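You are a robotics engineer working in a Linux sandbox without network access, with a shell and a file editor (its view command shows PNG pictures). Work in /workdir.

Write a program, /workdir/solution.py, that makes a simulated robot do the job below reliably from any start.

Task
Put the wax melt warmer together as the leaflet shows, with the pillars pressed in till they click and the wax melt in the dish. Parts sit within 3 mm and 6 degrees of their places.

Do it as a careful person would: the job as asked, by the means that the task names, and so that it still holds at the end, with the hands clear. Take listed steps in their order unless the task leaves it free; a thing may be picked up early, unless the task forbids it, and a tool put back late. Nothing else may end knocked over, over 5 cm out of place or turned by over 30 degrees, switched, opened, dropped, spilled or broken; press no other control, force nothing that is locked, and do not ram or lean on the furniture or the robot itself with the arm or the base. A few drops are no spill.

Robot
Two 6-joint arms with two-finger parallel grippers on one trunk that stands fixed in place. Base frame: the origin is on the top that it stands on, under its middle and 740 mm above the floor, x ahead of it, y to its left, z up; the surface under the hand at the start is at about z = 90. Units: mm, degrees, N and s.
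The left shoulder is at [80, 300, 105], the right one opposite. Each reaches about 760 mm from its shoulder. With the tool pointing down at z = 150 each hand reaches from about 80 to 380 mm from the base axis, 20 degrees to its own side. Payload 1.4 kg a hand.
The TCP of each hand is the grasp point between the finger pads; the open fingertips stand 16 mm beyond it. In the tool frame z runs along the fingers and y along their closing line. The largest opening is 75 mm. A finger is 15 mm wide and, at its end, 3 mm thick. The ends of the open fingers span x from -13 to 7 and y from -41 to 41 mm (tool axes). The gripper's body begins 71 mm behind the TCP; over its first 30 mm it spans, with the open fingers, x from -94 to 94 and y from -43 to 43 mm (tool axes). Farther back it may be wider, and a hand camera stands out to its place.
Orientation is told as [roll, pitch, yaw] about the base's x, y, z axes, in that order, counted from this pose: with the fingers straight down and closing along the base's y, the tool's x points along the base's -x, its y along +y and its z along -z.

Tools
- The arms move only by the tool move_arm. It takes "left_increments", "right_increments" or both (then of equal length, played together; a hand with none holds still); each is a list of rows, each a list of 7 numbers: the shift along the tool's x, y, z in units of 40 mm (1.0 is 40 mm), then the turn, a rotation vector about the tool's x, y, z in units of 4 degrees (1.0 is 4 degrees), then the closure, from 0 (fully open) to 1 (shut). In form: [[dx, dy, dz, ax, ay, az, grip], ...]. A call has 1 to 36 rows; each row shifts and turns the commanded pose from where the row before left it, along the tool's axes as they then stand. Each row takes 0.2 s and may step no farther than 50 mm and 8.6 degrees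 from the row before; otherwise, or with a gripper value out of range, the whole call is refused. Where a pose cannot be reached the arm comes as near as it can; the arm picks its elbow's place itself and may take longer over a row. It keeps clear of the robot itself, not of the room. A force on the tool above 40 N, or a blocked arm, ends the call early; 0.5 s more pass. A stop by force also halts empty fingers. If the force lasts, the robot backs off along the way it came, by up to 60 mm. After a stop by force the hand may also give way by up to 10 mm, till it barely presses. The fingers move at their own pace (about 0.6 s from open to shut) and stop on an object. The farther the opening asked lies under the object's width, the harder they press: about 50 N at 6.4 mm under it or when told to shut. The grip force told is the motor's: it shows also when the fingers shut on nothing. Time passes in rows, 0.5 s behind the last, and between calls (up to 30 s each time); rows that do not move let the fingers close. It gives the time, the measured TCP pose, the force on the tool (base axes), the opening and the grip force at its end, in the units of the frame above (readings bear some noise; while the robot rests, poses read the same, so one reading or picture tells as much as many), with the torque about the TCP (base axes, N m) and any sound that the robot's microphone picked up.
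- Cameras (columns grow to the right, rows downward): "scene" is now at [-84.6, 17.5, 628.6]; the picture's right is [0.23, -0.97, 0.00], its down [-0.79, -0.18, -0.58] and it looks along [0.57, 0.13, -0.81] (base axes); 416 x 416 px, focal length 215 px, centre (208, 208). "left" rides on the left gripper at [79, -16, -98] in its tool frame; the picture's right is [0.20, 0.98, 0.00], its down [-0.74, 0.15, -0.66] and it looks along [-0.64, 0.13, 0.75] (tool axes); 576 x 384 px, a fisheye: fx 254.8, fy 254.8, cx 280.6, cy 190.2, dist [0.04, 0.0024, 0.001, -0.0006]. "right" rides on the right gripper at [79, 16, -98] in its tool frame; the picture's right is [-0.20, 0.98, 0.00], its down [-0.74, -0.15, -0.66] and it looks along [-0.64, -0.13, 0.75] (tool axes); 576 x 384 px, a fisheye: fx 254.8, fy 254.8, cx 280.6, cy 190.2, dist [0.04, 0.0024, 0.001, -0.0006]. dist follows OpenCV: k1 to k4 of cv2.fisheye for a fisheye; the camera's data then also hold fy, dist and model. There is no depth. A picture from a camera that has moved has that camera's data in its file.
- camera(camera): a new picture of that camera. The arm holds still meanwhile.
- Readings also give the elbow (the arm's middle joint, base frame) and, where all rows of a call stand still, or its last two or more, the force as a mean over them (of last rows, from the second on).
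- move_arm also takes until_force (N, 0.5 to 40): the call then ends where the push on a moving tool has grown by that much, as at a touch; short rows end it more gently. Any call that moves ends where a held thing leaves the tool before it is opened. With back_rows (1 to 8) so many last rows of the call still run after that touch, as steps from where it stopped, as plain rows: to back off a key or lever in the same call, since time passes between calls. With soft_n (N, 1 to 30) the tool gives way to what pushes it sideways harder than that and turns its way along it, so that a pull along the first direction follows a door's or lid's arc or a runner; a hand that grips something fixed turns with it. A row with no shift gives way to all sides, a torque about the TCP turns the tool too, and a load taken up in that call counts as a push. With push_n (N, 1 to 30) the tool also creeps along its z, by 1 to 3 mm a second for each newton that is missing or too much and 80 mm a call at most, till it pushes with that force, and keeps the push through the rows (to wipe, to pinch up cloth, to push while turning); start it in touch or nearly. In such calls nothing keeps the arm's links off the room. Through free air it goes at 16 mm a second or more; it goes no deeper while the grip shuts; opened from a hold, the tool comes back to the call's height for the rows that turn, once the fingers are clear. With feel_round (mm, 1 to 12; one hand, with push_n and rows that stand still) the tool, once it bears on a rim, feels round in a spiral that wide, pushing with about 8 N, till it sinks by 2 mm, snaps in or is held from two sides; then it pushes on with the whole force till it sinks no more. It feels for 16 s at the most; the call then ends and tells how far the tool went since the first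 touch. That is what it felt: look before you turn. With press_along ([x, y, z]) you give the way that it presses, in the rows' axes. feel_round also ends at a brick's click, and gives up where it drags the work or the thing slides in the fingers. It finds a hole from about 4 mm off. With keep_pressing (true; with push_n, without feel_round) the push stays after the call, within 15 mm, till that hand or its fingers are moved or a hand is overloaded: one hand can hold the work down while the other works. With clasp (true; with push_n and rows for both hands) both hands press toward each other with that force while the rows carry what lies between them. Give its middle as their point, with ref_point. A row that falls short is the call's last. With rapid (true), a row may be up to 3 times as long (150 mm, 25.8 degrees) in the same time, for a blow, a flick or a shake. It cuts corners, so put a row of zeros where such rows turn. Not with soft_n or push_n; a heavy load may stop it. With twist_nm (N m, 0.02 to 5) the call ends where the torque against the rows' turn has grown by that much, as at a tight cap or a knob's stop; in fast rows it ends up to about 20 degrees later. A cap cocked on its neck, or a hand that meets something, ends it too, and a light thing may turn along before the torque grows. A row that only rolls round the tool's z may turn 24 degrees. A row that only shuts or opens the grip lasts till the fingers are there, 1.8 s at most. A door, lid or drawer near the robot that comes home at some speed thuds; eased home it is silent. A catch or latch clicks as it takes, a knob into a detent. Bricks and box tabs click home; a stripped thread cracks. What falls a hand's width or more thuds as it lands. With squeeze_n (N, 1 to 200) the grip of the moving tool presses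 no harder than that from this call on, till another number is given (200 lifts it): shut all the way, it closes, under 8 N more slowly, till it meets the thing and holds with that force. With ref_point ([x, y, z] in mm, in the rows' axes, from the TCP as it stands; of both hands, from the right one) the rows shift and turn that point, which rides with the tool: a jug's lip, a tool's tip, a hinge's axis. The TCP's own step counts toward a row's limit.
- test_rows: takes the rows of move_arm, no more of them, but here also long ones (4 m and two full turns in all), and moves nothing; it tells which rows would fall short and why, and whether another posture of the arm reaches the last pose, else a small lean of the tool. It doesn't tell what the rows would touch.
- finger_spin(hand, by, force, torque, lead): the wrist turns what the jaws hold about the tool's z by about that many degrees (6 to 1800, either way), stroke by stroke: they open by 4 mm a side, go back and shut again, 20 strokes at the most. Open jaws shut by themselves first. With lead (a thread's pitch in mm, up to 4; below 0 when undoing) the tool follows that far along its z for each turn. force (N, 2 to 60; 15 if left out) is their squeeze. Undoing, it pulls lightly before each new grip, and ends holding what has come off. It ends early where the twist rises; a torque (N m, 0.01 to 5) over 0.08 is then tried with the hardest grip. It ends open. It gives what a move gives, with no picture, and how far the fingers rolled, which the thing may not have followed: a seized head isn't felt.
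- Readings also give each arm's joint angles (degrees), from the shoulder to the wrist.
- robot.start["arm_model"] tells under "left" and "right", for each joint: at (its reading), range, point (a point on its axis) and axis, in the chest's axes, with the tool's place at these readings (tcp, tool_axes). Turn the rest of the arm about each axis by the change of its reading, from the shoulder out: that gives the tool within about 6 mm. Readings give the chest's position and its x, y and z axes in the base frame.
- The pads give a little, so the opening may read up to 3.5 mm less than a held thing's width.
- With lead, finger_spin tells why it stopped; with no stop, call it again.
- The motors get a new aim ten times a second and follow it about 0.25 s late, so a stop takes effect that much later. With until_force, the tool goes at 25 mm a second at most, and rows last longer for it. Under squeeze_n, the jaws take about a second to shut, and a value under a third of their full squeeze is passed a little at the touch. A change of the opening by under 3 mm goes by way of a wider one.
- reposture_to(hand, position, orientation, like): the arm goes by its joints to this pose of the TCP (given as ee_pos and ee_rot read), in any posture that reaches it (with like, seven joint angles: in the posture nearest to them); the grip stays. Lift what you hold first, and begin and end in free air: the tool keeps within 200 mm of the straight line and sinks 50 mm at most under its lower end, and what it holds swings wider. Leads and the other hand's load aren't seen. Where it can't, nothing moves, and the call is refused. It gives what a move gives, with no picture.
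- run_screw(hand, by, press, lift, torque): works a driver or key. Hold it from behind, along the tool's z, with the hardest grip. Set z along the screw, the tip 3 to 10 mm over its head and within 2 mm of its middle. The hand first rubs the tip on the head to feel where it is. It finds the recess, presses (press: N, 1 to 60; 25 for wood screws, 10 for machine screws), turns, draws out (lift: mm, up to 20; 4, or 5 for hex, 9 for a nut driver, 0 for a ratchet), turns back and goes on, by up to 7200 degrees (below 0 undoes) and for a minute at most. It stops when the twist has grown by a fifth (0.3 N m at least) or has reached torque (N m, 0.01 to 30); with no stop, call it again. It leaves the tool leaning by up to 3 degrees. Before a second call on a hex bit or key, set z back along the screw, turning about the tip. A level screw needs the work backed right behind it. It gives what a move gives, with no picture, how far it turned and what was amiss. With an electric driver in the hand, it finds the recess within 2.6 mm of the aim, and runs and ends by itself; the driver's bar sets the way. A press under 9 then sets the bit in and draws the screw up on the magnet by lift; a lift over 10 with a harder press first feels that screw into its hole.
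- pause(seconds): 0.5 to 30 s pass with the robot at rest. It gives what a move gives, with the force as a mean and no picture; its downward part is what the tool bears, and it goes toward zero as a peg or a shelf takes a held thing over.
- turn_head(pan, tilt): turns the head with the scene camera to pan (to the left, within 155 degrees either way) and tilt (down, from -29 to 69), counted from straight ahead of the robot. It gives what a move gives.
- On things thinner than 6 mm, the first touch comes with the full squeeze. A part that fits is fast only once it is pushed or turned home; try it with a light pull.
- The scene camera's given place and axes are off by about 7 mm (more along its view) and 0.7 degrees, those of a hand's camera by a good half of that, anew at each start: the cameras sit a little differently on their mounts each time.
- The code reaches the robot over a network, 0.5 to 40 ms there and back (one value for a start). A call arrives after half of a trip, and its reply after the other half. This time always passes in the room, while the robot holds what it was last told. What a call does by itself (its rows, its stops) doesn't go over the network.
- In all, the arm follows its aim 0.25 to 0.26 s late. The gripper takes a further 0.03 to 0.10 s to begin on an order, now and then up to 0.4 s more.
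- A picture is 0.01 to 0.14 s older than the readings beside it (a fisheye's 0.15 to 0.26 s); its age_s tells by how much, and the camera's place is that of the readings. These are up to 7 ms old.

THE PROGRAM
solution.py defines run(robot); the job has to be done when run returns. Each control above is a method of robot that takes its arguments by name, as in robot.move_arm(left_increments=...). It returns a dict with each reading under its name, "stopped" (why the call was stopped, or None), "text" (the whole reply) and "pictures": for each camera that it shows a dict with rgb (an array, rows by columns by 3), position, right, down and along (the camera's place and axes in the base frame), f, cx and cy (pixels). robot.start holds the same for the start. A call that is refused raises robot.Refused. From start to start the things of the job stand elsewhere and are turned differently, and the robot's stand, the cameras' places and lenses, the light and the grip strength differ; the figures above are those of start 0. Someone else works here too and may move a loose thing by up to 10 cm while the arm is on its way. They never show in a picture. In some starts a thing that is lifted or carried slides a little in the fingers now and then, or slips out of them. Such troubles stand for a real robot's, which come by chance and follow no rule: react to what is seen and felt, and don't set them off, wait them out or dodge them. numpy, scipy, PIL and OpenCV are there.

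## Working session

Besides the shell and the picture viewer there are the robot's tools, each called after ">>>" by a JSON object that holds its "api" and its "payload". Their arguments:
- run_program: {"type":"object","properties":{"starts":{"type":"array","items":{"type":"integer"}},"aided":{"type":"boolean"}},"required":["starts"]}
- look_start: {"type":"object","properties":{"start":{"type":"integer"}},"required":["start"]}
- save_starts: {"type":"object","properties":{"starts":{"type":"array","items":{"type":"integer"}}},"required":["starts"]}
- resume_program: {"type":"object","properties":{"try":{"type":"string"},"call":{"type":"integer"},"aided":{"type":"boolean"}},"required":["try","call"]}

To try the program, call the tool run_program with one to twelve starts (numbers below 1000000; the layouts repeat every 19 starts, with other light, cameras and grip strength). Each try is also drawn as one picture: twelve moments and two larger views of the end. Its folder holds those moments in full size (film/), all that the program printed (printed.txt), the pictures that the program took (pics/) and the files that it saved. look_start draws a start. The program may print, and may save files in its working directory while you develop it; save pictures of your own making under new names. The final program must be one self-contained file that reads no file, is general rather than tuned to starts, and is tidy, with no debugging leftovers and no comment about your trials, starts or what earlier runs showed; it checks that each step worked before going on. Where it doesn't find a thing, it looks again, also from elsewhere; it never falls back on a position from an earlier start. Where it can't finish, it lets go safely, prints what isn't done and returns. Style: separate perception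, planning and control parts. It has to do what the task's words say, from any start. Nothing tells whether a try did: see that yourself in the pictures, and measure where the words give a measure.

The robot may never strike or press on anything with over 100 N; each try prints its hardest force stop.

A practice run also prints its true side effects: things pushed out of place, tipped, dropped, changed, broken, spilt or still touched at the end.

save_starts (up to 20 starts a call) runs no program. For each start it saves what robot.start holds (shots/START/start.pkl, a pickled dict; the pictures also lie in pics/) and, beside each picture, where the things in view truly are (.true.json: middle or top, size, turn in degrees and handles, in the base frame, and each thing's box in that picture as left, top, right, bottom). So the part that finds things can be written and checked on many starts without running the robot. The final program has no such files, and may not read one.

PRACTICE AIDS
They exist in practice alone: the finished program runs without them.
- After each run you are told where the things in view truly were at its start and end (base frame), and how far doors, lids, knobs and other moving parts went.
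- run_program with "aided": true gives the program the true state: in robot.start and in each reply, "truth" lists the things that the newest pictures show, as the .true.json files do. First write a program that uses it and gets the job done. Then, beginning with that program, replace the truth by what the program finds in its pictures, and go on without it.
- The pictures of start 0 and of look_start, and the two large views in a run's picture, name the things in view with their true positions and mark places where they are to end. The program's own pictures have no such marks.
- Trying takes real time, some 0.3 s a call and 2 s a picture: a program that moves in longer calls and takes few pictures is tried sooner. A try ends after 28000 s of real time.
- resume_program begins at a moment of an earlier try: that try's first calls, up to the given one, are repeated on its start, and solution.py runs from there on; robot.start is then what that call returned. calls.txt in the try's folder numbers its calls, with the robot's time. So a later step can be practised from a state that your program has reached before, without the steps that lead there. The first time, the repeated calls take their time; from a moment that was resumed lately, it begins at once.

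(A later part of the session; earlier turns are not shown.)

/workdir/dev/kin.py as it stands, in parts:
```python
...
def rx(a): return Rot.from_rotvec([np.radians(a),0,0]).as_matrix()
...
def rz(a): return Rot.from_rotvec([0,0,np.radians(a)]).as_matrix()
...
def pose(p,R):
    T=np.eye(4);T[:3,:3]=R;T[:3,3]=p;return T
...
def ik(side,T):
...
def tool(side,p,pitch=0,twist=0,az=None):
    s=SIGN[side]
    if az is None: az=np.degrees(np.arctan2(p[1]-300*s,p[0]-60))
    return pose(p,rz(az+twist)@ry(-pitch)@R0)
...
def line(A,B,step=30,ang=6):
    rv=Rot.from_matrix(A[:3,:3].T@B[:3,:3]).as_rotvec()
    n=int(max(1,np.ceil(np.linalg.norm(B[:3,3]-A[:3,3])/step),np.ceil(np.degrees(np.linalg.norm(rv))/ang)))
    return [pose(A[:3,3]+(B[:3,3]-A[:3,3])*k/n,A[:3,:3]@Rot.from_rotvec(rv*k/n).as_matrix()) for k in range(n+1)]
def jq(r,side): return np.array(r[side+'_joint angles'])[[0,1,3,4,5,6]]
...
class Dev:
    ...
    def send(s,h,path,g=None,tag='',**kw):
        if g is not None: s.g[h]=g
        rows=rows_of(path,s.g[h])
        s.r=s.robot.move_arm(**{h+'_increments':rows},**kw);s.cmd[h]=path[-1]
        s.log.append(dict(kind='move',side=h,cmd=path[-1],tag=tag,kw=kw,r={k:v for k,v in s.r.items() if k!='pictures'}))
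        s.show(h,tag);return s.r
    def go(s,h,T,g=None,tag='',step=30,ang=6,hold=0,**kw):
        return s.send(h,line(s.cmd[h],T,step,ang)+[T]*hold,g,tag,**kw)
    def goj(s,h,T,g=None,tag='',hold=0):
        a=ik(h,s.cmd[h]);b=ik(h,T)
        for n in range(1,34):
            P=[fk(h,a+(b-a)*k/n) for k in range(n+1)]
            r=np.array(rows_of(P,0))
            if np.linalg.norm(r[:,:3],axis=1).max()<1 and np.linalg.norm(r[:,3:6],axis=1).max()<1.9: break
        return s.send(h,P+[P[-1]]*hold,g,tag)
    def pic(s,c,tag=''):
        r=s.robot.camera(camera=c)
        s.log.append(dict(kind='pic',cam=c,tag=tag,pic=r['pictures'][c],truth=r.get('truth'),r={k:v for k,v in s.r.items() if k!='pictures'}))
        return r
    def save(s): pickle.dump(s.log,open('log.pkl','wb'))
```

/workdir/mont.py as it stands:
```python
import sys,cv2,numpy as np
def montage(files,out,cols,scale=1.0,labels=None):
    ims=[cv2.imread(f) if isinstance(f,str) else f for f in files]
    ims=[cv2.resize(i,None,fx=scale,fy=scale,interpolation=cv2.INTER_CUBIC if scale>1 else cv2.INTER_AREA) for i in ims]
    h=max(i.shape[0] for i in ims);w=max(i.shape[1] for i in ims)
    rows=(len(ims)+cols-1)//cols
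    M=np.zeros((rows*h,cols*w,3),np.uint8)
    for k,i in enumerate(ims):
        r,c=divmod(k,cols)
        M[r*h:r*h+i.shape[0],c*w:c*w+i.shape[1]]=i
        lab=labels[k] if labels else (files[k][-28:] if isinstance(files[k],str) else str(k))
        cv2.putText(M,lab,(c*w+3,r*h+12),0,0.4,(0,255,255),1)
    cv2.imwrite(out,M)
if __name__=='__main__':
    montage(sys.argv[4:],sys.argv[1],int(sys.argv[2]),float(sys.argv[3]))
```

View /workdir/v/a.png

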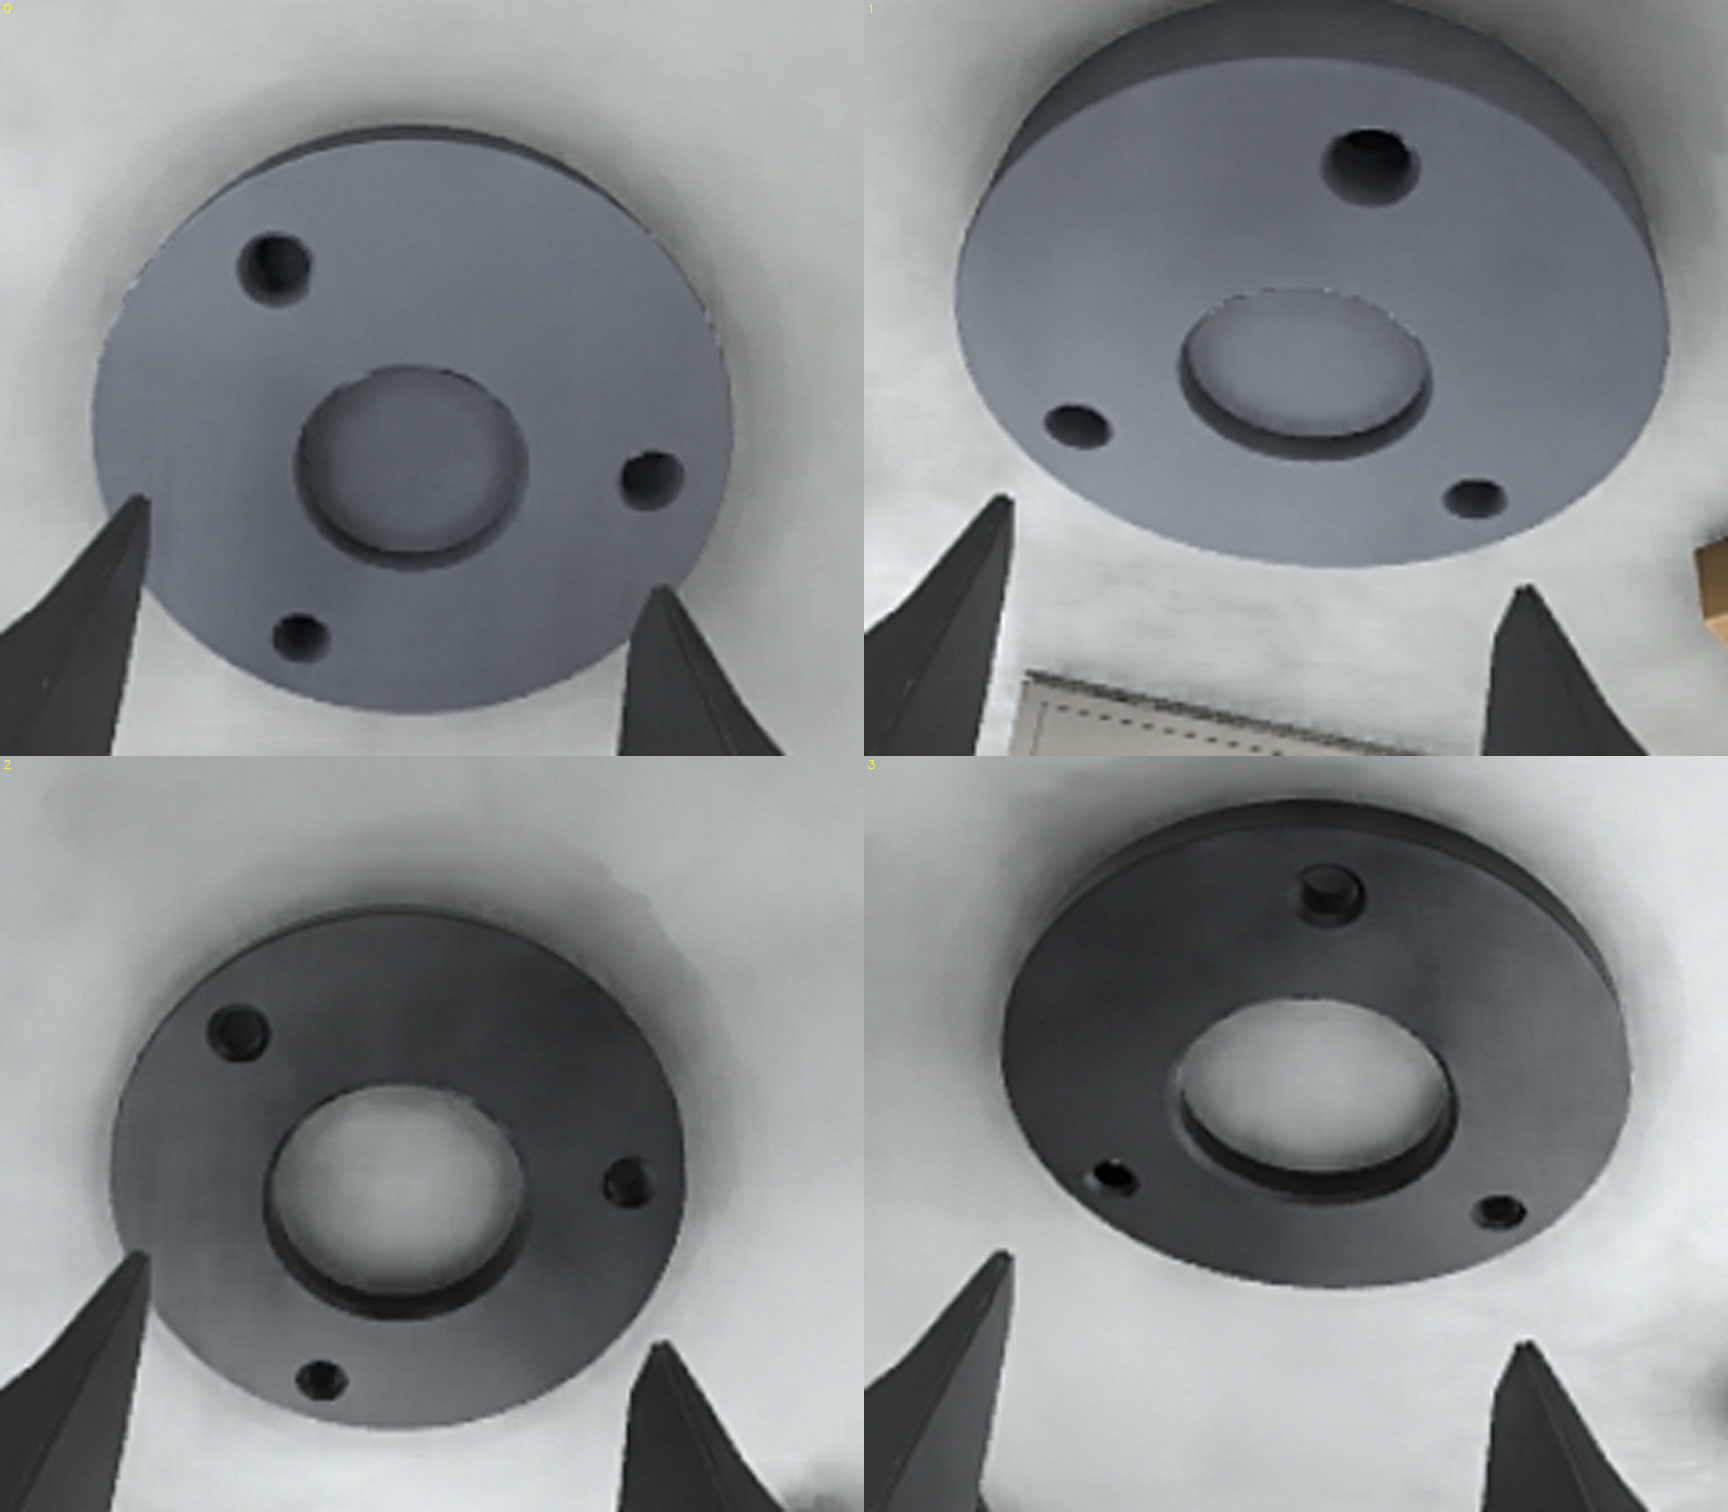

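```bash
cd /workdir && cat > dev/vis.py <<'E'
import numpy as np, cv2, json
from scipy.spatial.transform import Rotation as Rot
from scipy.ndimage import map_coordinates
class View:
    def __init__(s,pic):
        s.rgb=np.asarray(pic['rgb']);s.f=pic['f'];s.c=np.array([pic['cx'],pic['cy']],float)
        s.k=np.array(pic['dist']) if pic.get('model')=='fisheye' else None
        R=np.c_[pic['right'],pic['down'],pic['along']];u,_,vt=np.linalg.svd(R)
        s.T=np.eye(4);s.T[:3,:3]=u@vt;s.T[:3,3]=pic['position']
        s.gray=s.rgb.astype(np.float32).mean(2)
    def proj(s,P):
        P=np.asarray(P,float)
        if s.k is None: return s.c+s.f*P[...,:2]/P[...,2:]
        r=np.hypot(P[...,0],P[...,1])+1e-12;t=np.arctan2(r,P[...,2]);t2=t*t;k=s.k
        d=t*(1+t2*(k[0]+t2*(k[1]+t2*(k[2]+t2*k[3]))))
        return s.c+s.f*P[...,:2]*(d/r)[...,None]
    def ray(s,uv):
        m=(np.asarray(uv,float)-s.c)/s.f
        if s.k is None:
            v=np.concatenate([m,np.ones_like(m[...,:1])],-1);return v/np.linalg.norm(v,axis=-1,keepdims=True)
        d=np.linalg.norm(m,axis=-1)+1e-12;t=d.copy();k=s.k
        for _ in range(8):
            t2=t*t;t=d/(1+t2*(k[0]+t2*(k[1]+t2*(k[2]+t2*k[3]))))
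        return np.concatenate([m*(np.sin(t)/d)[...,None],np.cos(t)[...,None]],-1)
def load(path):
    p=json.load(open(path.replace('.png','.json')));p['rgb']=cv2.imread(path)[...,::-1];return View(p)
def tf(T,P): return np.asarray(P)@T[:3,:3].T+T[:3,3]
def inv(T):
    M=np.eye(4);M[:3,:3]=T[:3,:3].T;M[:3,3]=-M[:3,:3]@T[:3,3];return M
def exp6(x):
    M=np.eye(4);M[:3,:3]=Rot.from_rotvec(np.radians(x[3:])).as_matrix();M[:3,3]=x[:3];return M
def log6(M): return np.r_[M[:3,3],np.degrees(Rot.from_matrix(M[:3,:3]).as_rotvec())]
def rectify(v,Tco,z,half,px=4):
    g=(np.arange(2*half*px)+.5)/px-half
    X,Y=np.meshgrid(g,-g);uv=v.proj(tf(Tco,np.stack([X,Y,X*0+z],-1))).astype(np.float32)
    return cv2.remap(np.ascontiguousarray(v.rgb),uv[...,0],uv[...,1],cv2.INTER_CUBIC)
E
cat > t2.py <<'E'
import sys;sys.path.insert(0,'dev')
from vis import *;from kin import *
from mont import montage
P='runs/004_start5/pics/'
ims=[]
for k in ['072','074','076','079','081','083','086','088','090','093']:
    v=load(P+k+'_left.png')
    O,z=(pose([341,222,0],rz(168)),22) if k<'083' else (pose([198,-22,0],rz(-115)),9)
    im=rectify(v,inv(v.T)@O,z,90,2)[...,::-1].copy()
    cv2.circle(im,(180,180),116 if z==22 else 108,(0,0,255));cv2.drawMarker(im,(180,180),(0,0,255))
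    ims.append(im)
montage(ims,'v/a.png',5)
E
python3 t2.py
```

```text
(no output)
```

View /workdir/v/a.png

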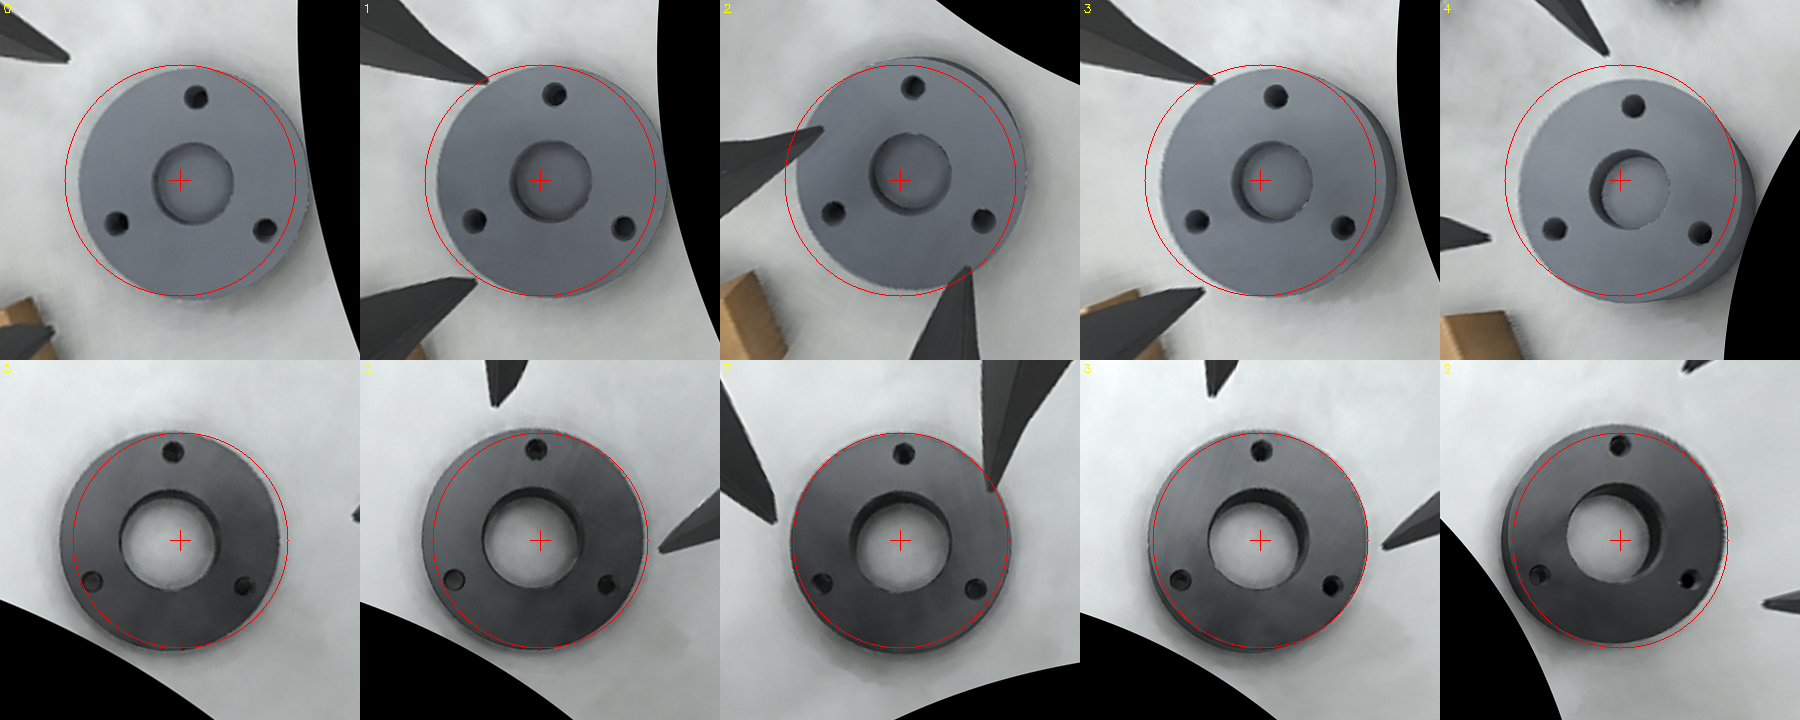

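```bash
cd /workdir && cat > dev/e2.py <<'E'
LO=np.array([-140,-80,20,-85,10,-112]);HI=np.array([165,112,170,86,170,112])
def ok(h,G):
    q=ik(h,G);return q is not None and (q>LO).all() and (q<HI).all()
def run(robot):
    d=Dev(robot);h='left';rng=np.random.default_rng(1)
    T={t['name']:t for t in robot.start['truth']}
    p=d.cmd[h][:3,3]
    d.go(h,tool(h,[p[0],p[1],175],12))
    for name in ['slate base','dish ring']:
        c=np.array(T[name]['centre']);n=0
        u=c[:2]-[60,300];u=u/np.linalg.norm(u)
        d.goj(h,tool(h,[*c[:2],185],15))
        while n<14:
            pitch=rng.uniform(-5,30);tw=rng.uniform(-80,80)*(n>3);z=rng.uniform(130,160)
            G=tool(h,[0,0,z],pitch,tw,az=np.degrees(np.arctan2(u[1],u[0])))
            G[:3,:3]=G[:3,:3]@rx(rng.uniform(-10,10))
            cam=G[:3,:3]@[79,-16,-98]+G[:3,3];v=G[:3,:3]@[-.35,.1,.93]
            hit=cam+v*(c[2]-cam[2])/v[2]
            G[:2,3]+=c[:2]-hit[:2]
            if not ok(h,G) or G[0,3]>420 or np.hypot(*G[:2,3])<170: continue
            d.goj(h,G,hold=2);d.pic(h,name);n+=1
        G=tool(h,[*(c[:2]+u*20),120],5)
        for ax in range(3):
            for sg in (1,-1):
                A=G.copy();A[ax,3]+=sg*12
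                d.send(h,line(d.cmd[h],A)+[A]+line(A,G,4)+[G]);d.pic(h,name)
        for sg in (1,-1):
            A=G.copy();A[:3,:3]=rz(sg*8)@A[:3,:3]
            d.send(h,line(d.cmd[h],A)+[A]+line(A,G,4,3)+[G]);d.pic(h,name)
    d.save()
E
cat dev/kin.py dev/e2.py > solution.py
```

```text
(no output)
```

>>> {"api": "run_program", "payload": {"starts": [5,24,2], "aided": true}}

```text
start 5: the program ran to its end; ended at 95 s after 91 calls; force stops 0; side effects: none; picture: runs/005_start5/film.png
truly, at the start (base frame, mm): slate base middle [341.0, 222.0, 11.0], turned 168.0 degrees; tealight middle [310.0, 80.0, 8.0], turned 16.0 degrees; dish ring middle [198.0, -22.0, 5.0], turned -115.0 degrees; melt dish middle [357.0, -100.0, 16.0], turned 53.0 degrees; wax melt middle [327.0, 411.0, 10.0], turned -146.0 degrees; brass pillar middle [550.0, 320.0, 60.0], turned -166.0 degrees; brass pillar middle [506.0, 309.0, 60.0], turned -166.0 degrees; brass pillar middle [463.0, 298.0, 60.0], turned -166.0 degrees; pillar rack middle [506.0, 309.0, 11.0], turned -166.0 degrees; warmer leaflet middle [660.0, 108.0, 133.0], turned -141.0 degrees; second window handle middle [590.0, -228.0, 487.0], turned to 0.0 degrees (shut 0.0, open 90.0)
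truly, at the end (base frame, mm): slate base middle [341.0, 222.0, 11.0], turned 168.0 degrees; tealight middle [310.0, 80.0, 8.0], turned 16.0 degrees; dish ring middle [198.0, -22.0, 5.0], turned -115.0 degrees; melt dish middle [357.0, -100.0, 16.0], turned 53.0 degrees; second window handle middle [590.0, -228.0, 487.0], turned to 0.0 degrees (shut 0.0, open 90.0)
truly, parts that move: second window handle turns from 0 (shut) to 90 (open) degrees: 0 at the start, 0 to 0 on the way, 0 at the end
t_mean force': [1.28, -2.43, 1.61], 'right_mean force': [0.08, -0.37, 0.12]}
 t=65.7 left pos [179.3 -16.2 134. ] err [-0.75  0.07  0.27] [ 0.02  0.23 -0.12] F [-0.7, 1.0, -0.6] w 74.8 0.0 stop None {'left_mean force': [-1.33, 3.48, -2.15], 'right_mean force': [0.34, -0.02, 0.05]}
 t=68.7 left pos [204.1  -9.2 135.7] err [ 0.29  0.9  -1.26] [-0.22 -0.05  0.2 ] F [-1.4, 1.2, 0.2] w 74.8 0.0 stop None {'left_mean force': [-1.24, 2.22, -1.16], 'right_mean force': [-0.4, -0.03, -0.22]}
 t=70.2 left pos [216.6  21.  141. ] err [ 0.84  0.44 -0.87] [ 0.21 -0.34  0.24] F [1.0, -2.1, 0.6] w 74.8 0.0 stop None {'left_mean force': [1.18, -1.78, 1.43], 'right_mean force': [-0.18, -0.02, -0.11]}
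 t=71.7 left pos [183.4  35.2 139.7] err [-0.34  1.27 -1.74] [ 0.14  0.13 -0.09] F [1.7, -1.1, 1.7] w 74.8 0.0 stop None {'left_mean force': [0.71, -0.81, 0.76], 'right_mean force': [-0.06, 0.15, 0.31]}
 t=73.1 left pos [192.2  44.7 134.9] err [-0.25  1.56 -1.38] [ 0.09  0.02 -0.14] F [0.2, -1.8, -0.1] w 74.8 0.0 stop None {'left_mean force': [1.34, -2.03, 1.13], 'right_mean force': [-0.09, -0.04, -0.12]}
 t=75.7 left pos [171.9 -20.3 131.1] err [-0.68  1.58  0.31] [-0.19 -0.03 -0.15] F [-1.1, 2.6, -0.8] w 74.8 0.0 stop None {'left_mean force': [-0.98, 3.11, -1.86], 'right_mean force': [-0.13, 0.27, -0.25]}
 t=78.4 left pos [186.5  35.7 152.6] err [-0.61  1.59 -1.15] [ 0.28 -0.07  0.38] F [0.2, -1.9, 0.3] w 74.8 0.0 stop None {'left_mean force': [0.81, -2.24, 0.86], 'right_mean force': [0.09, 0.09, -0.05]}
 t=81.0 left pos [204.6 -40.  120.3] err [-1.28  0.38  0.3 ] [ 0.01  0.22 -0.22] F [0.3, -0.7, 0.1] w 74.8 0.1 stop None {}
 t=82.9 left pos [204.4 -39.7 120.9] err [-1.48  0.68  0.9 ] [-0.18 -0.08  0.1 ] F [-0.9, 2.6, -1.2] w 74.8 0.0 stop None {}
 t=84.8 left pos [205.3 -40.1 119.4] err [-0.58  0.28 -0.6 ] [-0.18 -0.08 -0.1 ] F [-1.9, 2.3, -1.2] w 74.8 0.1 stop None {}
 t=86.8 left pos [204.4 -39.8 118.7] err [-1.48  0.58 -1.3 ] [0.09 0.04 0.1 ] F [0.8, -2.4, 0.7] w 74.8 0.0 stop None {}
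 t=88.7 left pos [205.  -40.2 121.3] err [-0.88  0.18  1.3 ] [-0.09 -0.04  0.1 ] F [0.3, -1.2, 0.5] w 74.8 0.2 stop None {}
 t=90.7 left pos [205.  -39.6 120. ] err [-0.88  0.78  0.  ] [-0.09 -0.04  0.1 ] F [-0.7, 2.7, -0.9] w 74.8 0.1 stop None {}
 t=92.8 left pos [207.6 -39.4 120.5] err [1.72 0.98 0.5 ] [ 0.04 -0.09  0.31] F [-1.1, 0.6, -1.1] w 74.8 0.0 stop None {}
 t=95.0 left pos [204.5 -40.3 120.1] err [-1.38  0.08  0.1 ] [ 0.01  0.22 -0.22] F [0.1, -0.4, 1.1] w 74.8 0.0 stop None {}

start 24: the program ran to its end; ended at 95 s after 91 calls; force stops 0; side effects: none; picture: runs/005_start24/film.png
truly, at the start (base frame, mm): slate base middle [341.0, 222.0, 11.0], turned 168.0 degrees; tealight middle [310.0, 80.0, 8.0], turned 16.0 degrees; dish ring middle [198.0, -22.0, 5.0], turned -115.0 degrees; melt dish middle [357.0, -100.0, 16.0], turned 53.0 degrees; wax melt middle [327.0, 411.0, 10.0], turned -146.0 degrees; brass pillar middle [550.0, 320.0, 60.0], turned -166.0 degrees; brass pillar middle [506.0, 309.0, 60.0], turned -166.0 degrees; brass pillar middle [463.0, 298.0, 60.0], turned -166.0 degrees; pillar rack middle [506.0, 309.0, 11.0], turned -166.0 degrees; warmer leaflet middle [660.0, 108.0, 133.0], turned -141.0 degrees; second window handle middle [590.0, -228.0, 487.0], turned to 0.0 degrees (shut 0.0, open 90.0)
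truly, at the end (base frame, mm): slate base middle [341.0, 222.0, 11.0], turned 168.0 degrees; tealight middle [310.0, 80.0, 8.0], turned 16.0 degrees; dish ring middle [198.0, -22.0, 5.0], turned -115.0 degrees; melt dish middle [357.0, -100.0, 16.0], turned 53.0 degrees; second window handle middle [590.0, -228.0, 487.0], turned to 0.0 degrees (shut 0.0, open 90.0)
truly, parts that move: second window handle turns from 0 (shut) to 90 (open) degrees: 0 at the start, 0 to 0 on the way, 0 at the end
 0.2 stop None {'left_mean force': [0.77, -1.49, 0.02], 'right_mean force': [-0.04, 0.05, 0.26]}
 t=66.0 left pos [179.4 -15.2 133.8] err [-0.65  1.07  0.07] [ 0.04  0.33 -0.22] F [0.3, 2.4, -1.0] w 74.9 0.1 stop None {'left_mean force': [-1.04, 2.67, -1.3], 'right_mean force': [-0.19, 0.14, -0.03]}
 t=68.9 left pos [204.3  -9.7 136.5] err [ 0.49  0.4  -0.46] [ 0.09 -0.12  0.11] F [0.5, -0.4, 0.5] w 74.9 0.1 stop None {'left_mean force': [-0.33, 0.79, -0.33], 'right_mean force': [-0.15, 0.16, 0.25]}
 t=70.5 left pos [216.1  20.9 141.4] err [ 0.34  0.34 -0.47] [0.36 0.03 0.25] F [-0.4, -0.1, -1.9] w 74.9 0.1 stop None {'left_mean force': [1.27, -1.61, 0.6], 'right_mean force': [0.22, 0.28, 0.51]}
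 t=72.0 left pos [183.6  33.6 140.6] err [-0.14 -0.33 -0.84] [ 0.04  0.22 -0.32] F [1.9, -1.0, 1.2] w 74.9 0.0 stop None {'left_mean force': [1.17, -1.6, 1.26], 'right_mean force': [0.15, 0.24, 0.08]}
 t=73.4 left pos [192.6  44.3 136.5] err [0.15 1.16 0.22] [ 0.03 -0.18 -0.07] F [0.0, 0.0, 1.0] w 74.9 0.0 stop None {'left_mean force': [1.1, -0.65, 0.19], 'right_mean force': [-0.43, -0.1, 0.23]}
 t=76.0 left pos [172.8 -21.7 131.4] err [0.22 0.18 0.61] [-0.32 -0.08 -0.06] F [-0.9, 2.4, -1.7] w 74.9 0.1 stop None {'left_mean force': [-1.03, 2.78, -1.04], 'right_mean force': [-0.01, -0.08, 0.12]}
 t=78.7 left pos [187.   35.5 153.8] err [-0.11  1.39  0.05] [0.17 0.01 0.06] F [0.3, -0.6, 0.6] w 74.9 0.1 stop None {'left_mean force': [-0.16, -1.15, 0.39], 'right_mean force': [-0.23, 0.08, 0.26]}
 t=81.3 left pos [205.5 -39.1 118.6] err [-0.38  1.28 -1.4 ] [ 0.11  0.26 -0.22] F [1.3, -3.3, 0.9] w 74.9 0.1 stop None {}
 t=83.2 left pos [205.2 -40.2 120.1] err [-0.68  0.18  0.1 ] [-0.22  0.01 -0.01] F [-1.6, 2.8, -0.4] w 74.9 0.0 stop None {}
 t=85.2 left pos [205.9 -40.  120.5] err [0.02 0.38 0.5 ] [-0.22  0.01 -0.21] F [-1.4, 3.2, -0.5] w 74.9 0.0 stop None {}
 t=87.1 left pos [205.6 -40.3 119.2] err [-0.28  0.08 -0.8 ] [ 0.05  0.13 -0.01] F [0.5, -2.8, 0.2] w 74.9 0.1 stop None {}
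 t=89.1 left pos [205.8 -39.6 119.4] err [-0.08  0.78 -0.6 ] [ 0.05  0.13 -0.01] F [1.3, -2.3, 0.7] w 74.9 0.1 stop None {}
 t=91.0 left pos [206.2 -40.6 120. ] err [ 0.32 -0.22  0.  ] [-0.22  0.01 -0.01] F [-1.6, 1.9, -1.1] w 74.9 0.1 stop None {}
 t=93.2 left pos [206.5 -39.3 119.9] err [ 0.62  1.08 -0.1 ] [ 0.13 -0.05  0.21] F [-0.3, 0.2, 0.0] w 74.9 0.1 stop None {}
 t=95.3 left pos [205.  -40.2 120.1] err [-0.88  0.18  0.1 ] [ 0.01  0.22 -0.32] F [-0.8, 0.0, 0.1] w 74.9 0.1 stop None {}

start 2: the program ran to its end; ended at 95 s after 91 calls; force stops 0; side effects: none; picture: runs/005_start2/film.png
truly, at the start (base frame, mm): slate base middle [311.0, 166.0, 11.0], turned -61.0 degrees; tealight middle [337.0, 357.0, 8.0], turned -148.0 degrees; dish ring middle [177.0, 44.0, 5.0], turned 76.0 degrees; melt dish middle [412.0, -20.0, 16.0], turned -37.0 degrees; wax melt middle [252.0, 405.0, 10.0], turned -4.0 degrees; brass pillar middle [480.0, 308.0, 60.0], turned -130.0 degrees; brass pillar middle [451.0, 273.0, 60.0], turned -130.0 degrees; brass pillar middle [423.0, 239.0, 60.0], turned -130.0 degrees; pillar rack middle [451.0, 273.0, 11.0], turned -130.0 degrees
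truly, at the end (base frame, mm): slate base middle [311.0, 166.0, 11.0], turned -61.0 degrees; tealight middle [337.0, 357.0, 8.0], turned -148.0 degrees; dish ring middle [177.0, 44.0, 5.0], turned 76.0 degrees; melt dish middle [412.0, -20.0, 16.0], turned -37.0 degrees; brass pillar middle [423.0, 239.0, 60.0], turned -130.0 degrees; pillar rack middle [451.0, 273.0, 11.0], turned -130.0 degrees
truly, parts that move: second window handle turns from 0 (shut) to 90 (open) degrees: 0 at the start, 0 to 0 on the way, 0 at the end
op None {'left_mean force': [0.87, -0.38, 1.28], 'right_mean force': [-0.01, 0.21, 0.03]}
 t=68.4 left pos [157.2  74.5 149.2] err [-0.1  -0.86 -0.75] [-0.46  0.09 -0.24] F [-0.5, 0.9, -1.2] w 74.9 0.1 stop None {'left_mean force': [-0.55, 1.28, -1.62], 'right_mean force': [0.05, 0.03, 0.3]}
 t=70.0 left pos [174.4  64.2 138.6] err [ 1.   -0.7  -0.79] [-0.18 -0.12  0.29] F [-1.4, 0.7, 0.1] w 74.9 0.1 stop None {'left_mean force': [-1.2, 1.31, -0.63], 'right_mean force': [0.26, -0.15, 0.52]}
 t=71.7 left pos [193.1 101.7 158.2] err [ 1.54  0.23 -0.75] [ 0.07 -0.08  0.1 ] F [0.5, -1.1, 1.2] w 74.9 0.0 stop None {'left_mean force': [1.06, -1.76, 1.5], 'right_mean force': [0.23, -0.3, -0.11]}
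 t=73.9 left pos [183.8  55.5 135.8] err [ 1.28 -0.54 -1.16] [-0.22 -0.05 -0.26] F [0.5, -0.4, 0.2] w 74.9 0.1 stop None {'left_mean force': [0.0, 0.79, -0.59], 'right_mean force': [-0.18, -0.08, -0.06]}
 t=75.5 left pos [192.8  87.5 141.1] err [-0.94  0.53 -0.77] [ 0.34 -0.15  0.13] F [0.0, -2.2, 0.7] w 74.9 0.0 stop None {'left_mean force': [1.13, -1.48, 0.92], 'right_mean force': [-0.1, 0.02, 0.31]}
 t=77.0 left pos [161.3 100.9 140.6] err [-0.11  1.33 -0.84] [-0.06  0.11 -0.36] F [1.5, -0.5, 0.9] w 74.9 0.3 stop None {'left_mean force': [0.92, -0.97, 1.04], 'right_mean force': [0.11, 0.01, 0.01]}
 t=78.4 left pos [169.8 109.9 134.9] err [-0.11  0.91 -1.38] [-0.01 -0.   -0.11] F [0.7, -0.7, 1.0] w 74.9 0.1 stop None {'left_mean force': [1.38, -0.86, 1.31], 'right_mean force': [-0.06, -0.16, -0.29]}
 t=80.9 left pos [185.1  25.9 119.4] err [-0.21  0.09 -0.6 ] [-0.35  0.28 -0.1 ] F [1.7, -0.9, 0.7] w 74.9 0.1 stop None {}
 t=82.9 left pos [184.7  26.5 119.9] err [-0.61  0.69 -0.1 ] [-0.4   0.15  0.11] F [-0.8, 1.8, -1.0] w 74.9 0.1 stop None {}
 t=85.1 left pos [185.9  26.  120.1] err [0.59 0.19 0.1 ] [-0.54 -0.03 -0.08] F [-0.2, 1.6, -0.7] w 74.9 0.0 stop None {}
 t=87.0 left pos [185.   26.1 119.5] err [-0.31  0.29 -0.5 ] [-0.22  0.23  0.11] F [1.2, -2.2, -0.2] w 74.9 0.0 stop None {}
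 t=89.0 left pos [185.4  26.1 120.1] err [0.09 0.29 0.1 ] [-0.26  0.1   0.02] F [0.8, -0.7, 1.2] w 74.9 0.0 stop None {}
 t=90.9 left pos [185.   25.9 119.1] err [-0.31  0.09 -0.9 ] [-0.36  0.06 -0.08] F [0.3, 0.1, -1.1] w 74.9 0.0 stop None {}
 t=93.1 left pos [186.1  26.5 119.9] err [ 0.79  0.69 -0.1 ] [ 0.08 -0.18 -0.04] F [0.1, 1.4, 0.0] w 74.9 0.0 stop None {}
 t=95.3 left pos [184.5  25.6 119.7] err [-0.81 -0.21 -0.3 ] [-0.04  0.09 -0.47] F [-0.6, -0.3, 0.4] w 74.9 0.1 stop None {}
```

```bash
ls /workdir/runs
```

```text
002_start0
003_start11
004_start5
005_start2
005_start24
005_start5
```

```bash
cd /workdir && ls . dev runs/005_start5 && cat > dev/fit0.py <<'E'
from vis import *
def circle(c,r,z,n,out=1):
    a=(np.arange(n)+.5)*2*np.pi/n
    u=np.c_[np.cos(a),np.sin(a),0*a]
    return u*r+[c[0],c[1],z],np.c_[-u[:,1],u[:,0],0*a],u
HOLES=np.radians([90,210,330])
def disc_model(sh,eye,kind):
    R,H,pc,rh,rr=sh[:5]
    out=[]
    P,t,u=circle((0,0),R,H,90);facing=((eye-P)*u).sum(1)/np.linalg.norm(eye-P,axis=1)
    out.append((P,t,np.where(facing<0,1,-1),(facing<-0.02)|((facing>0.25)&(kind=='base')),0))
    P,t,u=circle((0,0),R,0,90)
    out.append((P,t,np.ones(90),facing>0.02,1))
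    for a in HOLES:
        P,t,u=circle(pc*np.array([np.cos(a),np.sin(a)]),rh,H,14)
        out.append((P,t,np.ones(14),np.ones(14,bool),2))
    P,t,u=circle((0,0),rr,H,40);f2=((eye-P)*u).sum(1)/np.linalg.norm(eye-P,axis=1)
    if kind=='base': out.append((P,t,np.ones(40),f2<0,3))
    else:
        P,t,u=circle((0,0),sh[5],0,40);out.append((P,t,-np.ones(40),f2<0,3))
        P,t,u=circle((0,0),rr,H,40);out.append((P,t,-np.ones(40),f2>0.2,4))
    return [np.concatenate([o[i] for o in out]) for i in range(4)]+[np.concatenate([np.full(len(o[0]),o[4]) for o in out])]
def search(v,T,P,t,pol,rng,mask=None):
    uv=v.proj(tf(T,P));d=v.proj(tf(T,P+.2*t))-uv;d/=np.linalg.norm(d,axis=1)[:,None]+1e-9
    n=np.c_[-d[:,1],d[:,0]]
    s=np.arange(-rng-1.5,rng+1.51,.5)
    X=uv[:,None,None]+n[:,None,None]*s[None,:,None,None]+d[:,None,None]*np.array([-1,0,1.])[None,None,:,None]
    I=map_coordinates(v.gray,[X[...,1],X[...,0]],order=1,mode='nearest').mean(2)
    g=(I[:,3:]+I[:,2:-1]-I[:,1:-2]-I[:,:-3])/2*pol[:,None];sc=(s[3:]+s[:-3])/2
    k=np.argmax(g[:,1:-1]*np.exp(-.3*(sc[1:-1]/rng)**2),1)+1;i=np.arange(len(k))
    a,b,c=g[i,k-1],g[i,k],g[i,k+1]
    off=sc[k]+.5*np.clip(.5*(a-c)/np.minimum(a-2*b+c,-1e-6),-1,1)
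    ok=(b>3)&(b>=a)&(b>=c)&(uv[:,0]>3)&(uv[:,0]<572)&(uv[:,1]>3)&(uv[:,1]<380)
    return uv+n*off[:,None],n,ok,b
def fit(v,T,model,ranges=(16,10,6,3,2,2),sig=(15,15,15,4,4,6)):
    T0=T.copy()
    for rng in ranges:
        P,t,pol,vis,grp=model(inv(T)[:3,3])
        E,n,ok,b=search(v,T,P,t,pol,rng);ok&=vis
        if rng>8: ok&=grp!=2
        for it in range(4):
            f=lambda x:((v.proj(tf(T@exp6(x),P[ok]))-E[ok])*n[ok]).sum(1)
            r=f(np.zeros(6));J=np.array([(f(e*.01)-r)/.01 for e in np.eye(6)]).T
            sc=max(.35,rng/4);w=1/(1+(r/sc)**2)/.3**2*np.minimum(1,b[ok]/12)
            W=np.diag(1/np.array(sig,float)**2)
            A=J.T@(J*w[:,None])+W
            T=T@exp6(-np.linalg.solve(A,J.T@(w*r)+W@log6(inv(T0)@T)))
    return T,dict(P=P,E=E,n=n,ok=ok,grp=grp,r=r,cov=np.linalg.inv(A),vis=vis,b=b)
E
cat > t3.py <<'E'
import sys;sys.path.insert(0,'dev')
from fit0 import *;from kin import *
from mont import montage
from scipy.optimize import least_squares
SH={'slate base':[58,22,44,6.2,21,0],'dish ring':[54,9,44,5.2,25,24]}
res={}
for run in ['005_start5','005_start24','005_start2']:
  L=[e for e in pickle.load(open(f'runs/{run}/log.pkl','rb')) if e['kind']=='pic']
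  res[run]=[]
  for name in SH:
    kind=name.split()[1];sh=np.array(SH[name],float);ims=[]
    for rep in range(2):
      fits=[]
      for e in L:
        if e['tag']!=name: continue
        t=[t for t in e['truth'] if t['name']==name][0]
        O=pose([*t['centre'][:2],0],rz(t['yaw']));v=View(e['pic'])
        T,info=fit(v,inv(v.T)@O,lambda eye:disc_model(sh,eye,kind))
        fits.append((v,T,info,O,e))
      def f(x):
        s2=sh.copy();s2[2:]=x[:4];out=[]
        for k,(v,T,info,O,e) in enumerate(fits):
            P=disc_model(s2,inv(T)[:3,3],kind)[0];ok=info['ok']
            out.append(((v.proj(tf(T,P[ok]))-info['E'][ok])*info['n'][ok]).sum(1))
        return np.concatenate(out)
      sh[2:]=least_squares(f,sh[2:],loss='cauchy',f_scale=.4).x
    print(run,name,sh,'med res',np.median(np.abs(f(sh[2:]))))
    for v,T,info,O,e in fits:
        C=O@inv(T);D=np.r_[C[:3,3]-v.T[:3,3],np.degrees(Rot.from_matrix(C[:3,:3]@v.T[:3,:3].T).as_rotvec())]
        q=jq(e['r'],'left')
        if run=='005_start5' and kind=='base':print(q,D,np.sqrt(np.diag(info['cov'])),info['ok'].sum())
        res[run].append(dict(q=q,Trep=v.T,Tco=T,O=O,cov=info['cov'],name=name,r=e['r']))
        im=cv2.resize(v.rgb[...,::-1],None,fx=2,fy=2)
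        for p in info['E'][info['ok']]: cv2.circle(im,tuple((p*2+.5).round().astype(int)),1,(0,0,255),-1)
        ims.append(im[:400,350:800])
    if run=='005_start5':montage(ims[:8],f'v/{kind}.png',4)
pickle.dump(res,open('v/poses.pkl','wb'))
E
python3 t3.py
```

```text
.:
dev
lay.py
mont.py
pics
runs
shots
show.py
solution.py
start0
t1.py
t2.py
v

dev:
e1.py
e2.py
kin.py
vis.py

runs/005_start5:
calls.txt
film
film.png
log.pkl
pics
printed.txt
solution.py
005_start5 slate base [58.   22.   43.39  5.98 20.74  0.  ] med res 0.16304130347747492
[  7.4  -4.5 105.8  67.   79.6  -7.8] [ 1.88 -1.89  1.16 -1.28 -0.54  2.05] [0.11 0.05 0.15 0.14 0.12 0.1 ] 163
[19.3  2.4 94.3 77.4 92.2  3.6] [ 0.91 -3.59 -0.39 -1.19 -0.99  2.03] [0.11 0.05 0.16 0.18 0.14 0.11] 158
[ 17.3  -9.7 106.5  69.3  90.    1.7] [ 1.54 -3.25  1.02 -1.29 -0.68  1.81] [0.14 0.05 0.17 0.14 0.12 0.11] 168
[17.9  3.1 97.6 72.7 91.1  2.5] [ 1.17 -3.05 -0.45 -1.16 -1.04  2.38] [0.09 0.05 0.14 0.16 0.13 0.1 ] 157
[23.  11.3 90.  78.2 94.7 -8. ] [-1.17 -3.17 -2.92 -1.31 -1.44  2.48] [0.08 0.05 0.13 0.18 0.15 0.09] 146
[ -3.1  -4.3 103.6  75.9  67.5 -54.3] [-2.1  -3.26  1.89 -0.97 -0.46  2.11] [0.13 0.12 0.17 0.1  0.11 0.11] 174
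[ 44.5 -11.3 110.1  72.5 117.5  63.7] [ 2.41 -0.92  3.23 -1.56 -0.61  1.66] [0.17 0.17 0.18 0.1  0.1  0.15] 171
[ 19.8 -15.2 112.2  65.5  97.1  46.4] [ 3.86  0.83  3.47 -1.5  -0.56  1.71] [0.12 0.09 0.16 0.13 0.12 0.12] 167
[ 30.4   4.7  93.3  80.8 108.2  71.7] [ 4.83  1.15  5.37 -1.55 -0.69  1.98] [0.09 0.17 0.2  0.13 0.13 0.11] 155
[ 11.5 -25.9 120.4  61.3  84.3  -2.4] [ 1.56 -3.24  2.77 -1.37 -0.38  1.75] [0.2  0.05 0.18 0.11 0.1  0.12] 169
[ 8.2  4.3 94.4 77.  86.  43.7] [ -8.78  31.02 -14.47  -5.24  -4.5   -5.22] [0.18 0.14 0.35 0.5  0.37 0.44] 74
[ 40.4  -2.3  98.9  80.5 114.7  82.1] [ 2.79  0.41  4.18 -1.43 -0.73  1.6 ] [0.11 0.2  0.2  0.11 0.11 0.13] 174
[ 16.7   9.   88.7  85.7  84.8 -77.8] [-7.52 -0.1  -2.19 -1.72 -1.14  2.24] [0.06 0.09 0.15 0.16 0.2  0.12] 143
[ -0.4 -14.5 114.3  66.7  69.6 -49.1] [-1.42 -3.76  1.97 -1.16 -0.31  1.77] [0.16 0.11 0.16 0.1  0.1  0.11] 169
[15.3 13.7 89.8 71.8 89.7 -0.3] [ 3.66  4.07 -0.73 -1.37 -0.63 -2.25] [0.09 0.04 0.15 0.2  0.23 0.24] 101
[15.2 13.4 90.2 71.4 89.7 -0.1] [ 0.23 -3.87 -0.93 -1.01 -1.38  2.03] [0.09 0.04 0.14 0.16 0.16 0.08] 131
[15.1 13.5 89.9 71.6 89.7 -0.4] [ 0.68 -1.22 -1.46 -1.43 -1.48  2.5 ] [0.09 0.04 0.14 0.19 0.18 0.13] 114
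[15.4 13.6 89.7 71.8 89.9  0.1] [ 40.25 -39.9   -8.21   3.15   3.09  -7.27] [0.58 0.3  0.92 1.88 1.73 0.47] 21
[15.2 13.7 89.7 71.9 89.9 -0.2] [ 3.56 -7.61 -0.55 -0.99 -0.75  6.04] [0.09 0.05 0.15 0.2  0.23 0.47] 100
[15.3 13.6 89.7 71.7 89.9 -0.2] [ 23.8   -5.37 -23.03   5.46   2.34 -17.22] [0.21 0.12 0.33 0.68 0.58 0.71] 48
[15.5 13.8 89.6 71.8 90.1  0.1] [ 3.29  4.55 -0.73 -1.16 -0.86 -2.98] [0.1  0.04 0.15 0.21 0.22 0.22] 100
[15.5 13.6 89.9 71.6 90.  -0.2] [ -1.09  10.   -10.92  -2.91  -3.19  -5.37] [0.2  0.1  0.33 0.34 0.28 0.23] 76
005_start5 dish ring [54.    9.   43.43  5.23 24.39 24.28] med res 0.14460973948106454
005_start24 slate base [58.   22.   43.45  5.81 20.71  0.  ] med res 0.16417036766133475
005_start24 dish ring [54.    9.   43.5   4.9  24.54 24.4 ] med res 0.15379290539240248
005_start2 slate base [58.   22.   43.38  5.93 20.67  0.  ] med res 0.1490719570042187
005_start2 dish ring [54.    9.   43.39  4.75 24.58 24.37] med res 0.14995532029537068
```

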